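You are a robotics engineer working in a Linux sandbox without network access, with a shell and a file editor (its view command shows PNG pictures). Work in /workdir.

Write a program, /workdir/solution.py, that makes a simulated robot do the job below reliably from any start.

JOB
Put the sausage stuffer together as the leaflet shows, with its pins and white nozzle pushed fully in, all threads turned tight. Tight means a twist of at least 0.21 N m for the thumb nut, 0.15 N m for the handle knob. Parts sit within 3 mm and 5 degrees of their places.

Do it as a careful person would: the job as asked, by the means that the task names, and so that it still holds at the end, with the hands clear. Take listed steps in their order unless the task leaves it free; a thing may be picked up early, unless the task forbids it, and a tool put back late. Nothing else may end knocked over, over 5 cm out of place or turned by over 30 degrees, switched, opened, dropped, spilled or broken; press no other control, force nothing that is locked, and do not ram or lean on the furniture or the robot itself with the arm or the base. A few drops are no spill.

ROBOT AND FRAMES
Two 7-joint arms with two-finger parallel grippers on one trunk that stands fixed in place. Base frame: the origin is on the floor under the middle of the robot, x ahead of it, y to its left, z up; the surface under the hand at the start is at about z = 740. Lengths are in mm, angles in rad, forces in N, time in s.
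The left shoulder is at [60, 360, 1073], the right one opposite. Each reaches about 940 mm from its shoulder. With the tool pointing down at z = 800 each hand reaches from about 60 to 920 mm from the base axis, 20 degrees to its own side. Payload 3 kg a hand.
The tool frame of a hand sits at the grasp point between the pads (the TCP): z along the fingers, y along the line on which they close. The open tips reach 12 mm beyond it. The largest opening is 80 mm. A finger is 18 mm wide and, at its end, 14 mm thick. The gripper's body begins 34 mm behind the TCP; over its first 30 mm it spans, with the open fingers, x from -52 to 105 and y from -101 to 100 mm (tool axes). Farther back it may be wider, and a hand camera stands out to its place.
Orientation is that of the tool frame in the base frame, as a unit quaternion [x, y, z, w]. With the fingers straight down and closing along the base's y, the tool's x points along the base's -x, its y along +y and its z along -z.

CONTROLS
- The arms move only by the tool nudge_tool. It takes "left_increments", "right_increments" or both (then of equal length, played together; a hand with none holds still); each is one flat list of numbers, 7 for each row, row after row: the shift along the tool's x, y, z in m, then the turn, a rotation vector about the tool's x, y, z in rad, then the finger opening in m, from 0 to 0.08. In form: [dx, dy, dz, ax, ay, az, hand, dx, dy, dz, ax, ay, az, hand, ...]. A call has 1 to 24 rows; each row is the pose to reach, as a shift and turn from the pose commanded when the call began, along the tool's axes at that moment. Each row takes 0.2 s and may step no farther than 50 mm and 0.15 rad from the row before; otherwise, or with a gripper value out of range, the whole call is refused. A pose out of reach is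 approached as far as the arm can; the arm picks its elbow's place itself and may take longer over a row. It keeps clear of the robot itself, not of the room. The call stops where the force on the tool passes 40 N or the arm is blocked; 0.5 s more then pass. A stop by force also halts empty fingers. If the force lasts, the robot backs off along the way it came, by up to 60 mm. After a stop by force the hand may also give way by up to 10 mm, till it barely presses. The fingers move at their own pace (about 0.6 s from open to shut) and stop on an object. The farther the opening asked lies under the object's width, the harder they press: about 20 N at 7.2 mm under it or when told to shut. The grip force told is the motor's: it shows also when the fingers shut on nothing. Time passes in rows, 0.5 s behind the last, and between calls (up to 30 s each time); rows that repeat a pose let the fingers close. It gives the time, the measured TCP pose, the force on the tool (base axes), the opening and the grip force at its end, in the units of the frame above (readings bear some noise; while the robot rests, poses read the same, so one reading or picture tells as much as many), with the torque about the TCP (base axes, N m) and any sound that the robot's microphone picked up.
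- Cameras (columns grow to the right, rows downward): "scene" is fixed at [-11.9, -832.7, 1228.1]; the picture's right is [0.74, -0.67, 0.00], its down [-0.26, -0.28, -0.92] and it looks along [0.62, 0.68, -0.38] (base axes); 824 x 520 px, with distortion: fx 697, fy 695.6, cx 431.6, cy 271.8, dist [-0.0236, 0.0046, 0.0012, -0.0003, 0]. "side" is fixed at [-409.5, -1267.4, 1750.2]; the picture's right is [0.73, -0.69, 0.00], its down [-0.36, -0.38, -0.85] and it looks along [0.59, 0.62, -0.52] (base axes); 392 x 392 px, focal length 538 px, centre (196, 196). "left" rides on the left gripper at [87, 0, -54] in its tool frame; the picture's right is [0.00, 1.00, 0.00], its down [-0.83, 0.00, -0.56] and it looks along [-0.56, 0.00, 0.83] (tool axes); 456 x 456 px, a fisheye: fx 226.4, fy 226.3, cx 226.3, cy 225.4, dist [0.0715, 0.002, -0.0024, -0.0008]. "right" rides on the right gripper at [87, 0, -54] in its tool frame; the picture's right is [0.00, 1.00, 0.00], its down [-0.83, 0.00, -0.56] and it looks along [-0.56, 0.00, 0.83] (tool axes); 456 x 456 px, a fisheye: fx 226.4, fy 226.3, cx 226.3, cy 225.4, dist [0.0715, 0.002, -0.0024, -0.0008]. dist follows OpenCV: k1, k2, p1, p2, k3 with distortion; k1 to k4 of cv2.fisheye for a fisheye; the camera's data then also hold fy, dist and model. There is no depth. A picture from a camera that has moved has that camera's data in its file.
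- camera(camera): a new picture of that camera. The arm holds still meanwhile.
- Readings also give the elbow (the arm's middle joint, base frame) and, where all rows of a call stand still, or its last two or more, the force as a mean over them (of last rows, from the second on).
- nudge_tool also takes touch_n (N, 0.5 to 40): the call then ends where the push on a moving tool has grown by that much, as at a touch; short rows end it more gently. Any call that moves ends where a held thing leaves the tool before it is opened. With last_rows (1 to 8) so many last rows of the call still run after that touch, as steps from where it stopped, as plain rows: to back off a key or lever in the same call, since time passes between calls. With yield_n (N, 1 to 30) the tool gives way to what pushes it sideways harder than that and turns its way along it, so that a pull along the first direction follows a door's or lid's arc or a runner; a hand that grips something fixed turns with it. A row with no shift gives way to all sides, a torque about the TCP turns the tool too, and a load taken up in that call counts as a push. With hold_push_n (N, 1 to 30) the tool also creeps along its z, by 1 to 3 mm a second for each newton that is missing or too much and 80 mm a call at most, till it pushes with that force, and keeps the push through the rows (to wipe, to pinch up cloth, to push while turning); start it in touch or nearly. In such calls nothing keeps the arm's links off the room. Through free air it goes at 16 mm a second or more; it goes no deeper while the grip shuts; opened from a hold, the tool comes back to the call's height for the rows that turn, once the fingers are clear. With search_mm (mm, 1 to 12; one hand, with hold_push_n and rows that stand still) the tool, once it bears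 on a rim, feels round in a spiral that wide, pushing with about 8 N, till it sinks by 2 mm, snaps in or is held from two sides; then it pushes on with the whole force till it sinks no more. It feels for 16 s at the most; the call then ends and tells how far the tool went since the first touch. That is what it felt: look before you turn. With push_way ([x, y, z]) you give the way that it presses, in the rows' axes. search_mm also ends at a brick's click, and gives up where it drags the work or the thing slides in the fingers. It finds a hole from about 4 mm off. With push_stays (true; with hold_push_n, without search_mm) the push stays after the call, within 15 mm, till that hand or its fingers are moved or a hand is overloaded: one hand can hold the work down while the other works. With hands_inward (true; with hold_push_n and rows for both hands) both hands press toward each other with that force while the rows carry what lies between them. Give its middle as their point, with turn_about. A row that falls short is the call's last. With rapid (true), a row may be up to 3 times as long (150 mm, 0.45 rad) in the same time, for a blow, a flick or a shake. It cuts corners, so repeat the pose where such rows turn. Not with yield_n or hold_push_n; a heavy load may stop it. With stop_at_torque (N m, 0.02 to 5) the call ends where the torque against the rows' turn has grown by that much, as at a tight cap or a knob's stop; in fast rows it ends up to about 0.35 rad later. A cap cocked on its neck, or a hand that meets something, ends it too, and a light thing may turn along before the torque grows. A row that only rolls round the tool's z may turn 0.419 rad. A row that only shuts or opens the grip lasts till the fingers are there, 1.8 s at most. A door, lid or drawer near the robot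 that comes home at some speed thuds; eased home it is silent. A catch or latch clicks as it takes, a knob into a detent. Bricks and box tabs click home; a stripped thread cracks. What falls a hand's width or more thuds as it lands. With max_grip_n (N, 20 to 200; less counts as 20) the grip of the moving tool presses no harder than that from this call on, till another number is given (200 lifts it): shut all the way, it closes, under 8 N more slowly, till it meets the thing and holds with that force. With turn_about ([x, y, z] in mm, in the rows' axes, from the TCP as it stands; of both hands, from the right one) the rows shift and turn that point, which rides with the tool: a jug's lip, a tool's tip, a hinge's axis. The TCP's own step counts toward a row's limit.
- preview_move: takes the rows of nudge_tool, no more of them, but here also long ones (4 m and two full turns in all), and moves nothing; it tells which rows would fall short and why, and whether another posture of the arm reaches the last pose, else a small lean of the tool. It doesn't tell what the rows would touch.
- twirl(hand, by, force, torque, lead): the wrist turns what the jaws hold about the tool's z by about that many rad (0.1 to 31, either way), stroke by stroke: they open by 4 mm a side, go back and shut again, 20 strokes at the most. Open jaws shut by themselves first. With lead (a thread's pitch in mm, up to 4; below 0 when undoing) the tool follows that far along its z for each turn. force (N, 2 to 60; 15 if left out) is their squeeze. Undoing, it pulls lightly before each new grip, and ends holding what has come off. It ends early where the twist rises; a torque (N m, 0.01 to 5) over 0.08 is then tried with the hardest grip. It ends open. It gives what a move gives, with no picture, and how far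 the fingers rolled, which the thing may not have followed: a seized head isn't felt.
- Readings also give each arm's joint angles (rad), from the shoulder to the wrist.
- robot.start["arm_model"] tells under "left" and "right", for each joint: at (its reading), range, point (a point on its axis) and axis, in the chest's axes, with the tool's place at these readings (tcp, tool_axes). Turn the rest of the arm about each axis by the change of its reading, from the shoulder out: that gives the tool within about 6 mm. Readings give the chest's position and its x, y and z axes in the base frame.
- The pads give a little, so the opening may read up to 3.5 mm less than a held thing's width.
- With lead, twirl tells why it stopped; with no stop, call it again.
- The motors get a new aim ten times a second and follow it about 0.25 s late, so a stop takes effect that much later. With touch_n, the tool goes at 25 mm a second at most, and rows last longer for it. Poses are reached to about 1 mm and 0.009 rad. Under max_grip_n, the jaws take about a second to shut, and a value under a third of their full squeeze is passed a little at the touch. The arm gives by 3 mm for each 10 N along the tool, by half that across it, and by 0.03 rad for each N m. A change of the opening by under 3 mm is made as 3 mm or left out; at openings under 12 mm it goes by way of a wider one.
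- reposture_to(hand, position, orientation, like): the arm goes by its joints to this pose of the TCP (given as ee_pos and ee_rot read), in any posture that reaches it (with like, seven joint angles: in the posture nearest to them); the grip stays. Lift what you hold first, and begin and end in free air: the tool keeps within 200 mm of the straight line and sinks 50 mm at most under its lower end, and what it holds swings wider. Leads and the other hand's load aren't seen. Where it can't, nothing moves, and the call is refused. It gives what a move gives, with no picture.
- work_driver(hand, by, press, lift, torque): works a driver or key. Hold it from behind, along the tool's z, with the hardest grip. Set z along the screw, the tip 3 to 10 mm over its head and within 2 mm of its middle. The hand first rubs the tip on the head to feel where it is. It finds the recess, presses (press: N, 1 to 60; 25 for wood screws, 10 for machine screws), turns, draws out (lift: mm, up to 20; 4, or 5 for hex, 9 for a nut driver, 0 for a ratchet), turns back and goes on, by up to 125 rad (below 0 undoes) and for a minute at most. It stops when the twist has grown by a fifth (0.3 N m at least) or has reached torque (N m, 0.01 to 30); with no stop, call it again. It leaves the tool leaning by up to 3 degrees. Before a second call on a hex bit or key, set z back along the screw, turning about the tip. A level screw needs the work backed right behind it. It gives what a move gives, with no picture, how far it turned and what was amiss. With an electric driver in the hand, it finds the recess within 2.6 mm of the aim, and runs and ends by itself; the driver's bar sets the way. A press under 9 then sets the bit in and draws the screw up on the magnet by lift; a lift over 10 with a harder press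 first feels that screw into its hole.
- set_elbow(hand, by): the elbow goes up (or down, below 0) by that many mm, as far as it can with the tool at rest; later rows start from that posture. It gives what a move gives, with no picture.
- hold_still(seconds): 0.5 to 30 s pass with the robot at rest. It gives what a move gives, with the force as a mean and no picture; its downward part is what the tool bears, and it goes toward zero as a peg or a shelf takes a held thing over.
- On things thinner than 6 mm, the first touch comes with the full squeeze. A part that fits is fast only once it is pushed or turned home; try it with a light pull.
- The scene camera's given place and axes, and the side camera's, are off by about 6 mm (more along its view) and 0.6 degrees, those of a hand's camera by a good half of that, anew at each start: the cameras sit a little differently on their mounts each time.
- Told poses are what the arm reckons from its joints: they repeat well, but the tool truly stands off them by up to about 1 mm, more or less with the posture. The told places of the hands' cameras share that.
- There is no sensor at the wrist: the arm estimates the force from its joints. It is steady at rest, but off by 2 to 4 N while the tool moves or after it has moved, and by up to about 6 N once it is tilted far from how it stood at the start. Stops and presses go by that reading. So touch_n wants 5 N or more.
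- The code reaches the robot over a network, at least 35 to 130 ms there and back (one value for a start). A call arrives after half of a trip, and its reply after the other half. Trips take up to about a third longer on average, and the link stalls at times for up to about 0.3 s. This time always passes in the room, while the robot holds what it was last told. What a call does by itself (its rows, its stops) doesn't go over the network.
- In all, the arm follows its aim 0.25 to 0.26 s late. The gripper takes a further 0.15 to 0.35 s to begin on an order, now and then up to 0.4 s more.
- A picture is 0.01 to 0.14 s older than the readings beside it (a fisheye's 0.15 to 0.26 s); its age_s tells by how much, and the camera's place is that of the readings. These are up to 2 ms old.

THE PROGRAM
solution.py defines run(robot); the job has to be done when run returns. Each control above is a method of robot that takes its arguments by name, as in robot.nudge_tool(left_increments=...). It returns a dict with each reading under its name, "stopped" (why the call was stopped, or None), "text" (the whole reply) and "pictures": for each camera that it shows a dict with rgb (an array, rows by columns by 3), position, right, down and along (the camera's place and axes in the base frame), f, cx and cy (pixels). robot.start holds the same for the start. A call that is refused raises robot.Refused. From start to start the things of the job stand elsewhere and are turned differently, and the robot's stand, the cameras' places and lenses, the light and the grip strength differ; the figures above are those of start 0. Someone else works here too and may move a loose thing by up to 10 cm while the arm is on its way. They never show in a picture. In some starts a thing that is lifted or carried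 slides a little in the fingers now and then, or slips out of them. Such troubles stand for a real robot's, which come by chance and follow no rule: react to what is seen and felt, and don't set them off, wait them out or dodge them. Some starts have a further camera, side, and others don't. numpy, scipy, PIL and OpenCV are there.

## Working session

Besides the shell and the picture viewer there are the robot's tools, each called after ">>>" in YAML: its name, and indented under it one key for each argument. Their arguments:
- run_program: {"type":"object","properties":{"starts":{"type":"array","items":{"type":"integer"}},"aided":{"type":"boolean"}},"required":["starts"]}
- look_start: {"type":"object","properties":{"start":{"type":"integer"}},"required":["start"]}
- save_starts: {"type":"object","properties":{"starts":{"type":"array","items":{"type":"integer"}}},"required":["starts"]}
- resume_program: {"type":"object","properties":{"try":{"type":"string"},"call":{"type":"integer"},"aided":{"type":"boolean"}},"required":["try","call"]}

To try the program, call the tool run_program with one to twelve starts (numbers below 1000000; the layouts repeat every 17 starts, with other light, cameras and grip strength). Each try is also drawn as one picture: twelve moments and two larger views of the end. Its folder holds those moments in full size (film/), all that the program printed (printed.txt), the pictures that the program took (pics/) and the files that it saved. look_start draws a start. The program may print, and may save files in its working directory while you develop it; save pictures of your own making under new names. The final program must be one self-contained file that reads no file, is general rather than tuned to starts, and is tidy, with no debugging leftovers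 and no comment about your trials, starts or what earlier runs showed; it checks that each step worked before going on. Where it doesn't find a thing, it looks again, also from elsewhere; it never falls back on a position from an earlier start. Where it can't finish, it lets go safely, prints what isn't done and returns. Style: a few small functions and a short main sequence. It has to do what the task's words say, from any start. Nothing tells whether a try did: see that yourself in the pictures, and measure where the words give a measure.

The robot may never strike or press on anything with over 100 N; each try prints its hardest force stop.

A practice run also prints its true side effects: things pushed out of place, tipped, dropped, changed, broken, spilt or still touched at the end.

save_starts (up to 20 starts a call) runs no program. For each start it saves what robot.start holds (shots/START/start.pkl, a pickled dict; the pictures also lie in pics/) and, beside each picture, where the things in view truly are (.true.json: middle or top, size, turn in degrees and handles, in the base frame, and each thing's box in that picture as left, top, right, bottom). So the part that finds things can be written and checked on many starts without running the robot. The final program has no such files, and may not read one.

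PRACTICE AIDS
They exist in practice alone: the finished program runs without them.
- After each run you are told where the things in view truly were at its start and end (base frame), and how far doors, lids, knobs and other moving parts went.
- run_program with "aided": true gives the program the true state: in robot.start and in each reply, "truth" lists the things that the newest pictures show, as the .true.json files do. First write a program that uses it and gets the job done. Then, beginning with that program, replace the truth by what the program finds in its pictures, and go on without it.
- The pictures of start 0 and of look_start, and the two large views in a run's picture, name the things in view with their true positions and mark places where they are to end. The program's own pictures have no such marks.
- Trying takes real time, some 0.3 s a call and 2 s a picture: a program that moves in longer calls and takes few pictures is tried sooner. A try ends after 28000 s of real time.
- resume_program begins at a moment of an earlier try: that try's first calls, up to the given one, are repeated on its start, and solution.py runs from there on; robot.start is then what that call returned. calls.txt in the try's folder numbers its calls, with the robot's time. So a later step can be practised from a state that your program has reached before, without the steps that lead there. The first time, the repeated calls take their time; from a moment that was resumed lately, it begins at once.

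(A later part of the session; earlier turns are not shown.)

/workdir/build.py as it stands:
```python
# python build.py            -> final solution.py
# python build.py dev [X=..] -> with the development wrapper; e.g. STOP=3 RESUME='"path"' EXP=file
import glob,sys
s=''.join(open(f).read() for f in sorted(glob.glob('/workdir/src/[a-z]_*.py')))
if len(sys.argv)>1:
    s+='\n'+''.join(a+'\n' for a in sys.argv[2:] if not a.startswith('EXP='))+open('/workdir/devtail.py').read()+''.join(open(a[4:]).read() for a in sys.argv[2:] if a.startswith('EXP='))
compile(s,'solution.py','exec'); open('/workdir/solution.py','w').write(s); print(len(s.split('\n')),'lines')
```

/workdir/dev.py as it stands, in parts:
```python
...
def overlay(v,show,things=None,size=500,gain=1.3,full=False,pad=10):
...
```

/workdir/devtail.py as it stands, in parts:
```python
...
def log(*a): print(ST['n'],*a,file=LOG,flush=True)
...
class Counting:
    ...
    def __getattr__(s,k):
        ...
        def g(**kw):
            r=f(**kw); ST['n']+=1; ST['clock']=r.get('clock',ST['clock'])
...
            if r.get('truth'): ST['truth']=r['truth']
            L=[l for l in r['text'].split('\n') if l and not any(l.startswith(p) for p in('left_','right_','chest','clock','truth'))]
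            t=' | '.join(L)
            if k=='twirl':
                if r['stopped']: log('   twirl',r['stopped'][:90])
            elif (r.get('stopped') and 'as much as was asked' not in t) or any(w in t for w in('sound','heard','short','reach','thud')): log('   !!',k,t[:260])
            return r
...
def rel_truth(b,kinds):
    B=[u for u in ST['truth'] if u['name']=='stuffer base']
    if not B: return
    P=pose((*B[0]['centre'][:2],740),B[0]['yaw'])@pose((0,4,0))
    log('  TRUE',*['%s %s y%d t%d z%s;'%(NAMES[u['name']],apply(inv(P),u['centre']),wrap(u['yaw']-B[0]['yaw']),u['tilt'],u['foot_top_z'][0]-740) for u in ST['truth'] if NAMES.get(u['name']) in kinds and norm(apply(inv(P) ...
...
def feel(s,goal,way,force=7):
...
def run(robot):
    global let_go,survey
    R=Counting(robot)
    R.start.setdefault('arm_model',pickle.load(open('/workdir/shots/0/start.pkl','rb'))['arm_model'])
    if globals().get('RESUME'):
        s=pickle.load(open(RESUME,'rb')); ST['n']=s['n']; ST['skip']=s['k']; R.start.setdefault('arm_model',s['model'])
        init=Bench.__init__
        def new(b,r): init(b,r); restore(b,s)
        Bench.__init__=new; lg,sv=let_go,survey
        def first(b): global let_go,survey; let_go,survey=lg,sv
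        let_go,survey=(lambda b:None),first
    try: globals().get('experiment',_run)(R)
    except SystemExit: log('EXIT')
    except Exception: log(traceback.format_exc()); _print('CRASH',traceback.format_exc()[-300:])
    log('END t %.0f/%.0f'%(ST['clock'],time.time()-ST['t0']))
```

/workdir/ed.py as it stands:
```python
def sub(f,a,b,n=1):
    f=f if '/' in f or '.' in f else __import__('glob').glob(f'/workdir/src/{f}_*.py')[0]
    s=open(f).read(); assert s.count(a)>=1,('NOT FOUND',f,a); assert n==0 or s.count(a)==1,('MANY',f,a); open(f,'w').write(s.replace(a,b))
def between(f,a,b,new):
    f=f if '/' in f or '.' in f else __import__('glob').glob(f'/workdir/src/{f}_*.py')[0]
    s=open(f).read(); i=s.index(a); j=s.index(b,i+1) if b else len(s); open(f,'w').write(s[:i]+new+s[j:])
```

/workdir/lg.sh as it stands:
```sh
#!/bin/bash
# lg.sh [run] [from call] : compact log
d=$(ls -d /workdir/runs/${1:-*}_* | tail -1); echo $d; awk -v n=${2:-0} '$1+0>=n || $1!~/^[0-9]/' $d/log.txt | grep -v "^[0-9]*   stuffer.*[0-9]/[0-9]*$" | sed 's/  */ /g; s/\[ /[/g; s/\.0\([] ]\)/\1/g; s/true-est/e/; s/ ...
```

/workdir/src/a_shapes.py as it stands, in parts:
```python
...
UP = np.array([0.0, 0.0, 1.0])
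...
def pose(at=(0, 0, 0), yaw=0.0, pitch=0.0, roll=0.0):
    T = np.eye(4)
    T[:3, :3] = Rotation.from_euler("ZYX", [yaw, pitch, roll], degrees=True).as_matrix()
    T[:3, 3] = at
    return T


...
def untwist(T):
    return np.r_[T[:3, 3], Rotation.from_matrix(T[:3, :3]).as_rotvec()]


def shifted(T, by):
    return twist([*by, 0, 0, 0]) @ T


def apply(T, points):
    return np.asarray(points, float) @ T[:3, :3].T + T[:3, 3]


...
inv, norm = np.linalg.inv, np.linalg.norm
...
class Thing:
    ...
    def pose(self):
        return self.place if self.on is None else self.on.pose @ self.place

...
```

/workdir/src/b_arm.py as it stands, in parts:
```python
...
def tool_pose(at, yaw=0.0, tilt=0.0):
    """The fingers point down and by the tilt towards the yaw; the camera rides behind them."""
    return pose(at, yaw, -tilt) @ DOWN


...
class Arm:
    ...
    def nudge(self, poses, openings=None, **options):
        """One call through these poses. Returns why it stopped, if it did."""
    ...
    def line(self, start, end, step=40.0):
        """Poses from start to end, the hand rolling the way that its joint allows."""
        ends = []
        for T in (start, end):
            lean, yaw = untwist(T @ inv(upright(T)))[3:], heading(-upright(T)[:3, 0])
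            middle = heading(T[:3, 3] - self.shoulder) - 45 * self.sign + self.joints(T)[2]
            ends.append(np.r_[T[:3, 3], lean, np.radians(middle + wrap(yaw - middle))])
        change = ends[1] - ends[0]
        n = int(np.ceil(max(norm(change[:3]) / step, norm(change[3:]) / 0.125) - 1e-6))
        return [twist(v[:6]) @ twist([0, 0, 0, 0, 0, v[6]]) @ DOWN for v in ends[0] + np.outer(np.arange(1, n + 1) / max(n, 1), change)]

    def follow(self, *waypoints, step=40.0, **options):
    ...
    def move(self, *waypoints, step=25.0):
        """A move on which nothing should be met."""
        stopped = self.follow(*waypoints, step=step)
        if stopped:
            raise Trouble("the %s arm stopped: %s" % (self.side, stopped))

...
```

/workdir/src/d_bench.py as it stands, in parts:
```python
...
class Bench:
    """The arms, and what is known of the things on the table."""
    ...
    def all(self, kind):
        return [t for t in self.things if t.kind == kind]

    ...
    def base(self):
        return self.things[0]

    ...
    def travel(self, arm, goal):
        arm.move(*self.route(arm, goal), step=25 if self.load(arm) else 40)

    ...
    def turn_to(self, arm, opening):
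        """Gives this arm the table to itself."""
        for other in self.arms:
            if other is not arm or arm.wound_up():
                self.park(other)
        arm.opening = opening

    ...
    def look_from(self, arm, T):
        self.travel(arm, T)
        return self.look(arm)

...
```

View /workdir/v/a.jpg

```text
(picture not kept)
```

```bash
cd /workdir; head -c 3000 runs/051_start0/log.txt > runs/051_start0/l2 && mv runs/051_start0/l2 runs/051_start0/log.txt; du -sh runs; df -h /workdir | tail -1; free -m; grep -n "def follow" -A 22 src/b_arm.py; grep -n "while " src/*.py
```

```text
1.1G	runs
/dev/vda        252G  2.6G   79G   4% /
               total        used        free      shared  buff/cache   available
Mem:            3984         276        3794          13          76        3708
Swap:              0           0           0
86:    def follow(self, *waypoints, step=40.0, **options):
87-        poses = [T for a, b in zip((self.pose, *waypoints), waypoints) for T in self.line(a, b, step)]
88-        while poses:
89-            if norm(untwist(inv(self.pose) @ poses[0])[3:]) > 0.148 or norm(poses[0][:3, 3] - self.pose[:3, 3]) > 49:
90-                poses[:1] = self.line(self.pose, poses[0], step)
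91-            stopped = self.nudge(poses[:20], **options)
92-            if stopped:
93-                return stopped
94-            poses = poses[20:]
95-
96-    def move(self, *waypoints, step=25.0):
97-        """A move on which nothing should be met."""
98-        stopped = self.follow(*waypoints, step=step)
99-        if stopped:
100-            raise Trouble("the %s arm stopped: %s" % (self.side, stopped))
101-
102-    def feel(self, goal, way, force=7):
103-        """Goes slowly till the goal or a touch. Returns how far the goal still is, against the way."""
104-        stopped = self.follow(goal, step=10, touch_n=force)
105-        if stopped and "left the tool" in stopped:
106-            raise Trouble("the %s arm stopped: %s" % (self.side, stopped))
107-        return (self.pose - goal)[:3, 3] @ way
108-
src/b_arm.py:71:        while norm(self.joints(T)[0] - self.shoulder) > 705 and norm(T[:2, 3] - self.shoulder[:2]) > 300:
src/b_arm.py:88:        while poses:
src/f_plan.py:68:    """How a nut is turned, or the knob while the other hand steadies the handle."""
src/f_plan.py:118:    while merit.max() > -np.inf:
src/g_survey.py:47:    """Finds out where everything is, and looks again from elsewhere while something is missing."""
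src/i_main.py:27:            while undone:
```

```bash
cd /workdir; python - <<'E'
from ed import *
between('b','    def follow','    def move','''    def follow(self, *waypoints, step=40.0, **options):
        """Goes through the waypoints. Returns why it stopped, if it did."""
        poses = [T for a, b in zip((self.pose, *waypoints), waypoints) for T in self.line(a, b, step)]
        for first in range(0, len(poses), 20):
            stretch = self.line(self.pose, poses[first], 48) + poses[first + 1:first + 20]
            stopped = self.nudge(stretch, **options)
            miss = untwist(inv(self.pose) @ stretch[-1])
            if stopped or norm(miss[:3]) > 25 or norm(miss[3:]) > 0.12:
                return stopped or "it cannot get there"

''')
sub('b','n = int(np.ceil(max(norm(change[:3]) / step, norm(change[3:]) / 0.125) - 1e-6))','n = max(int(np.ceil(max(norm(change[:3]) / step, norm(change[3:]) / 0.125) - 1e-6)), 1)')
sub('b','np.arange(1, n + 1) / max(n, 1)','np.arange(1, n + 1) / n')
sub('b','''        poses = [T for a, b in zip((self.pose, *waypoints), waypoints) for T in self.line(a, b, step)]
        for first''','''        poses = [T for a, b in zip((self.pose, *waypoints), waypoints) for T in self.line(a, b, step)]
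        for first''')
sub('devtail.py',"            r=f(**kw); ST['n']+=1;","            ST['c']=ST.get('c',0)+1\n            if ST['c']>globals().get('MAXCALLS',2000) or time.time()-ST.setdefault('t1',time.time())>globals().get('MAXT',6000): log('WATCHDOG'); raise SystemExit\n            r=f(**kw); ST['n']+=1;")
sub('devtail.py',"    log('END t %.0f/%.0f'%(ST['clock'],time.time()-ST['t0']))","    import resource; log('END t %.0f/%.0f cpu %.0f mem %d'%(ST['clock'],time.time()-ST['t0'],time.process_time(),resource.getrusage(0).ru_maxrss/1000))")
sub('lg.sh','| cut -c1-${3:-170}','| sed -E "s/(left|right) joints allow a turn[^|]*\\|?//" | cut -c1-${3:-170} | head -${4:-260}')
E
cat > v/e1.py <<'E'

def experiment(R):
    b=Bench(R); r,l=b.arms; B=b.base.pose; pin=[t for t in b.all('pin') if t.on is b.base][0]
    b.turn_to(l,60)
    def shot(tag):
        l.opening=80
        v=b.look_from(l,B@tool_pose((-118,-18,88),0,38)); rel_truth(b,{'pin'})
        cv2.imwrite(tag+'2.png',overlay(v,[pin],b.things,size=600,pad=30,gain=1.8))
    try: shot('a')
    except Trouble as e: log(e)
    l.opening=0; b.travel(l,B@tool_pose((-88,-75,60),90,33)); l.move(B@tool_pose((-88,-62,44.5),90,33))
    r.opening=0; b.travel(r,B@tool_pose((-40,100,70),-90,0)); r.move(B@tool_pose((-40,100,16),-90,0)); r.feel(B@tool_pose((-40,76,16),-90,0),UP,5)
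    for f in (10,18,28,38):
        l.feel(B@tool_pose((-88,-36,44.5),90,33),B[:3,1],f); log(apply(inv(B),l.pose[:3,3])); R.camera(camera='scene'); rel_truth(b,{'pin'}); log([(u['centre'],u['yaw']) for u in ST['truth'] if 'base' in u['name']]); l.move(shifted(l.pose,-12*B[:3,1]))
E
python build.py dev EXP=v/e1.py RESUME='"/workdir/runs/047_start0/s203.pkl"' MAXCALLS=80 MAXT=400
```

```text
1634 lines
```

>>> resume_program:
  try: "047_start0"
  call: 203
  aided: true

```text
start 0: the program ran to its end; ended at 343 s after 11 calls; force stops 0; side effects: stuff column is still touched; picture: runs/052_start0/film.png
truly, at the start (base frame, mm): stuffer base middle [636.0, -150.0, 768.0], turned -90.0 degrees; column middle [728.0, 148.0, 834.0], turned -109.0 degrees; lock pin middle [516.0, -224.0, 748.0], turned -177.0 degrees; column middle [710.0, 96.0, 834.0], turned -109.0 degrees; lock pin middle [435.0, -8.0, 748.0], turned 150.0 degrees; stuffer barrel middle [634.0, -367.0, 797.0], turned 118.0 degrees; wide nozzle middle [646.0, 126.0, 770.0], turned -91.0 degrees; plunger middle [551.0, -572.0, 850.0], turned -177.0 degrees; barrel cover middle [476.0, -403.0, 754.0], turned -132.0 degrees; cross bar middle [583.0, 258.0, 746.0], turned 7.0 degrees; plunger handle middle [465.0, 115.0, 748.0], turned 150.0 degrees; narrow nozzle middle [692.0, 46.0, 827.0], turned -109.0 degrees; thumb nut middle [497.0, -21.0, 751.0], turned -103.0 degrees; thumb nut middle [759.0, -83.0, 751.0], turned -55.0 degrees; handle knob middle [473.0, -93.0, 752.0], turned 7.0 degrees; parts holder middle [676.0, 113.0, 767.0], turned -109.0 degrees
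truly, at the end (base frame, mm): stuffer base middle [636.0, -150.0, 768.0], turned -90.0 degrees; column middle [640.0, -238.0, 844.0], turned -90.0 degrees; lock pin middle [629.0, -62.0, 780.0], turned -90.0 degrees; column middle [641.0, -61.0, 844.0], turned -90.0 degrees; lock pin middle [435.0, -8.0, 748.0], turned 150.0 degrees; stuffer barrel middle [634.0, -367.0, 797.0], turned 118.0 degrees; wide nozzle middle [646.0, 126.0, 770.0], turned -91.0 degrees; plunger middle [551.0, -572.0, 850.0], turned -177.0 degrees; barrel cover middle [476.0, -403.0, 754.0], turned -132.0 degrees; cross bar middle [583.0, 258.0, 746.0], turned 7.0 degrees; plunger handle middle [465.0, 115.0, 748.0], turned 150.0 degrees; narrow nozzle middle [689.0, -216.0, 813.0], turned -150.0 degrees; thumb nut middle [497.0, -21.0, 751.0], turned -103.0 degrees; thumb nut middle [772.0, 350.0, 751.0], turned 36.0 degrees; handle knob middle [473.0, -93.0, 752.0], turned 7.0 degrees; parts holder middle [676.0, 113.0, 767.0], turned -109.0 degrees
CRASH           ~~~^^^^^^^^^^
  File "solution.py", line 382, in move
    raise Trouble("the %s arm stopped: %s" % (self.side, stopped))
<run_path>.Trouble: the right arm stopped: stopped in row 3 (right hand): the arm was blocked (forearm on something outside); the commanded pose is now the measured one
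```

```bash
cd /workdir; ./lg.sh 052 0 200 40; ls runs/052*/*.png
```

```text
/workdir/runs/052_start0
209 TRUE pin [-88 -11 40] y0 t2 z31.0;
214 !! nudge_tool  the right forearm leant on something, up to 25 N | stops so far: 1 | stopped in row 3 (right hand): the arm was blocked (forearm on something outside); the commanded pose is now the
214 Traceback (most recent call last):
 File "solution.py", line 1616, in run
 try: globals().get('experiment',_run)(R)
 ~~~~~~~~~~~~~~~~~~~~~~~~~~~~~~~~^^^
 File "solution.py", line 1631, in experiment
 r.opening=0; b.travel(r,B@tool_pose((-40,100,70),-90,0)); r.move(B@tool_pose((-40,100,16),-90,0)); r.feel(B@tool_pose((-40,76,16),-90,0),UP,5)
 ~~~~~~^^^^^^^^^^^^^^^^^^^^^^^^^^^^^^^^^
 File "solution.py", line 1575, in mv
 def mv(s,*a,**k): _mv(s,*a,**k); ST.get('tq',[]).append((round(float(s.twist),2),s.width))
 ~~~^^^^^^^^^^
 File "solution.py", line 382, in move
 raise Trouble("the %s arm stopped: %s" % (self.side, stopped))
<run_path>.Trouble: the right arm stopped: stopped in row 3 (right hand): the arm was blocked (forearm on something outside); the commanded pose is now the measured one

214 END t 343/230 cpu 1 mem 100
runs/052_start0/a2.png
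runs/052_start0/film.png
```

```bash
cd /workdir; ls; wc -l src/*; cat build.py; cat devtail.py
```

```text
D4.pkl
D5.pkl
Dh.pkl
base4.pkl
base5.pkl
build.py
d1.py
d2.py
d3.py
dev.py
devtail.py
dims.py
ed.py
exp.py
feas.py
geo0.py
layouts.py
lg.sh
lib0.py
pics
pr.sh
runs
sfm.py
shots
sim.py
solution.py
src
start0
t1.py
t2.py
t3.py
t4.py
t5.py
t6.py
t7.py
t8.py
t9.py
tools.py
v
vis.py
  282 src/a_shapes.py
  126 src/b_arm.py
  279 src/c_vision.py
   93 src/d_bench.py
   70 src/e_grips.py
  245 src/f_plan.py
  135 src/g_survey.py
  231 src/h_work.py
   41 src/i_main.py
 1502 total
# python build.py            -> final solution.py
# python build.py dev [X=..] -> with the development wrapper; e.g. STOP=3 RESUME='"path"' EXP=file
import glob,sys
s=''.join(open(f).read() for f in sorted(glob.glob('/workdir/src/[a-z]_*.py')))
if len(sys.argv)>1:
    s+='\n'+''.join(a+'\n' for a in sys.argv[2:] if not a.startswith('EXP='))+open('/workdir/devtail.py').read()+''.join(open(a[4:]).read() for a in sys.argv[2:] if a.startswith('EXP='))
compile(s,'solution.py','exec'); open('/workdir/solution.py','w').write(s); print(len(s.split('\n')),'lines')
# development wrapper: logs, overlays, resume
import pickle,time,traceback,os
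exec(open('/workdir/layouts.py').read())
exec('def overlay'+open('/workdir/dev.py').read().split('def overlay')[1].split("exec(open")[0])
np.set_printoptions(precision=1,suppress=True,linewidth=250,floatmode='fixed')
LOG=open('log.txt','w'); ST={'n':0,'truth':[],'t0':time.time(),'clock':0}
def log(*a): print(ST['n'],*a,file=LOG,flush=True)
def xyz(T): return np.r_[T[:3,3],np.degrees(untwist(T)[3:])]
class Counting:
    def __init__(s,r): s.r=r; s.start=r.start; s.Refused=r.Refused
    def __getattr__(s,k):
        f=getattr(s.r,k)
        def g(**kw):
            ST['c']=ST.get('c',0)+1
            if ST['c']>globals().get('MAXCALLS',2000) or time.time()-ST.setdefault('t1',time.time())>globals().get('MAXT',6000): log('WATCHDOG'); raise SystemExit
            r=f(**kw); ST['n']+=1; ST['clock']=r.get('clock',ST['clock'])
            if r.get('left_elbow') is not None and r['left_elbow'][1]>ST.get('el',400): ST['el']=r['left_elbow'][1]+10; log('   ELBOW',r['left_elbow'],r['left_ee_pos'])
            if r.get('truth'): ST['truth']=r['truth']
            L=[l for l in r['text'].split('\n') if l and not any(l.startswith(p) for p in('left_','right_','chest','clock','truth'))]
            t=' | '.join(L)
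            if k=='twirl':
                if r['stopped']: log('   twirl',r['stopped'][:90])
            elif (r.get('stopped') and 'as much as was asked' not in t) or any(w in t for w in('sound','heard','short','reach','thud')): log('   !!',k,t[:260])
            return r
        return g
def true_err(t):
    c=apply(t.pose,t.model.middle); o=[u for u in ST['truth'] if NAMES.get(u['name'])==t.kind]
    if not o: return ''
    u=min(o,key=lambda u:norm(c-u['centre'])); return 'true-est %s yaw %s tilt %s'%(np.round(u['centre']-c),u['yaw'],u['tilt'])
def snap(b,v,show,name): cv2.imwrite(f"o{ST['n']:04d}_{name.replace(' ','_')}.jpg",overlay(v,show,b.things,size=640,full=True))
def q(b,V,t): a=agreement(V,t,b.things); return 'agr %.2f/%d col %.2f'%(*a,colouring(V,t,b.things)[0])
def wrap_(name,after=None,before=None):
    f=globals()[name]
    def g(*a,**k):
        x=before(*a,**k) if before else None; r=None
        try: r=f(*a,**k); return r
        finally:
            if after:
                try: after(x,r,*a,**k)
                except Exception as e: log('   (log error)',name,repr(e))
    globals()[name]=g
def _nm(x,m,b,seat):
    if isinstance(m,Drag): log('PLAN drag',m.thing.kind,m.arm.side,m.shift[:2],'cost %.0f'%m.cost)
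    elif m: log('PLAN',m.part.kind,'SEAT' if m.seat else 'to %s'%m.put.place[:2,3].round(),m.pick.arm.side,'from',m.part.pose[:2,3].round(),'grip',(GRIPS[m.part.kind]+SPARE_GRIPS.get(m.part.kind,[])).index(m.pick.grip),'cost %.0f'%m.cost,'t %.0f/%.0f'%(ST['clock'],time.time()-ST['t0']))
wrap_('next_move',_nm)
wrap_('locate',lambda p,r,b,v,t,hi:(log('  locate',t.kind,xyz(inv(p)@t.pose)[[0,1,2,5]],q(b,[v],t),true_err(t)),snap(b,v,[u for u in b.things if u.rides(t)],'loc'+t.kind)),lambda b,v,t,hi:(save(b,v,'l'),t.pose)[1])
wrap_('locate_held',lambda p,r,b,v,t:(log('  held'+(' SLID %s'%xyz(t.gripped@inv(p)) if t.gripped is not p else ''),xyz(t.place@inv(t.gripped)),q(b,[v],t),true_err(t)),snap(b,v,[t],'held'+t.kind)),lambda b,v,t:(setattr(t,'place',t.gripped),save(b,v,'h'),t.gripped)[2])
def _ls(p,r,b,v,loose,*a):
    G=[t for t in b.things if t.rides(b.base)]; s,c=np.array([agreement([v],t,b.things) for t in G]).T
    log('  stuffer',xyz(inv(p)@b.base.pose)[[0,1,2,5]],'agr %.2f/%d'%(s@c/max(c.sum(),1),c.sum()),*['%s %s %s'%(t.kind,xyz(inv(t.ideal)@t.place),q(b,[v],t)) for t in loose])
    snap(b,v,G+b.load(v.arm),'stuffer')
wrap_('locate_stuffer',_ls,lambda b,*a:b.base.pose)
def rel_truth(b,kinds):
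    B=[u for u in ST['truth'] if u['name']=='stuffer base']
    if not B: return
    P=pose((*B[0]['centre'][:2],740),B[0]['yaw'])@pose((0,4,0))
    log('  TRUE',*['%s %s y%d t%d z%s;'%(NAMES[u['name']],apply(inv(P),u['centre']),wrap(u['yaw']-B[0]['yaw']),u['tilt'],u['foot_top_z'][0]-740) for u in ST['truth'] if NAMES.get(u['name']) in kinds and norm(apply(inv(P),u['centre'])[:2])<135])
wrap_('misplacement',lambda x,r,b,v,t:rel_truth(b,{t.kind,'barrel'} if t.kind in('white nozzle','plunger') else {t.kind}),lambda b,v,t:save(b,v,'m'))
def _survey(x,r,b):
    log('SURVEY done t %.0f/%.0f'%(ST['clock'],time.time()-ST['t0']),*[np.r_[a.mount[:3],np.degrees(a.mount[3:])] for a in b.arms])
    pickle.dump([dict(side=v.arm.side,tool=v.tool,opening=v.opening,pic=v.lens,tag='survey') for v in ST['tour']],open(f"views{ST['n']}.pkl",'wb')); save(b)
def _tour(x,r,b,d): ST['tour']=ST['tour']+r
wrap_('tour',_tour)
wrap_('survey',_survey,lambda b:ST.update(tour=[]))
wrap_('search',lambda p,r,b,t,V,lost,th:(not r or th or b.edge) and log('  search',t.kind,r,xyz(t.pose),q(b,V,t)))
wrap_('take',lambda x,r,b,t,h:log('  take',r,'width',h.arm.width))
wrap_('holds_twist',lambda x,r,a,s,sw,tq:log('  twist',r,'need %.2f'%tq,ST['tq']),lambda *a:ST.update(tq=[]))
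_mv=Arm.move
def mv(s,*a,**k): _mv(s,*a,**k); ST.get('tq',[]).append((round(float(s.twist),2),s.width))
Arm.move=mv
_feel=Arm.feel
def feel(s,goal,way,force=7):
    r=_feel(s,goal,way,force); log('  feel left %.1f'%r,'touch' if s.reply['stopped'] else 'free','F',np.array(s.reply[s.side+'_force'])); return r
Arm.feel=feel
_unw=Arm.unwind
def unw(s): log('  unwind',s.side); _unw(s)
Arm.unwind=unw
def save(b,v=None,name='s'):
    idx=lambda o: None if o is None else (o.side if isinstance(o,Arm) else b.things.index(o))
    pickle.dump(dict(**({'view':dict(side=v.arm.side,tool=v.tool,opening=v.opening,pic=v.lens),'truth':ST['truth']} if v else {}),n=ST['n'],k=ST.get('k',0),edge=b.edge,model=b.robot.start['arm_model'],things=[(t.kind,t.place,idx(t.on),t.ideal) for t in b.things],arms=[(a.mount,a.opening) for a in b.arms]),open(f"{name}{ST['n']}.pkl",'wb'))
def restore(b,s):
    b.things=[Thing(k,p) for k,p,_,_ in s['things']]; b.edge=s['edge']
    for t,(_,_,o,i) in zip(b.things,s['things']): t.ideal=i; t.on=None if o is None else (b.things[o] if isinstance(o,int) else b.arms[o=='left'])
    for a,(m,o) in zip(b.arms,s['arms']): a.mount,a.opening=m,o
_fill=fill
def fill(b,seat):
    k=[s is seat for s in SEATS].index(True)
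    if k<ST.get('skip',0): return
    ST['k']=k; log('STEP',k,seat.kind); save(b)
    if k>=globals().get('STOP',99): raise SystemExit
    _fill(b,seat)
_print=print
def print(*a,**k):
    _print(*a,**k)
    if 'file' not in k:
        log('>>>',*a); ST['sb']=ST.get('sb',0)+1
        if ST['sb']>globals().get('MAXSB',4): raise SystemExit
_run=run
def run(robot):
    global let_go,survey
    R=Counting(robot)
    R.start.setdefault('arm_model',pickle.load(open('/workdir/shots/0/start.pkl','rb'))['arm_model'])
    if globals().get('RESUME'):
        s=pickle.load(open(RESUME,'rb')); ST['n']=s['n']; ST['skip']=s['k']; R.start.setdefault('arm_model',s['model'])
        init=Bench.__init__
        def new(b,r): init(b,r); restore(b,s)
        Bench.__init__=new; lg,sv=let_go,survey
        def first(b): global let_go,survey; let_go,survey=lg,sv
        let_go,survey=(lambda b:None),first
    try: globals().get('experiment',_run)(R)
    except SystemExit: log('EXIT')
    except Exception: log(traceback.format_exc()); _print('CRASH',traceback.format_exc()[-300:])
    import resource; log('END t %.0f/%.0f cpu %.0f mem %d'%(ST['clock'],time.time()-ST['t0'],time.process_time(),resource.getrusage(0).ru_maxrss/1000))
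```

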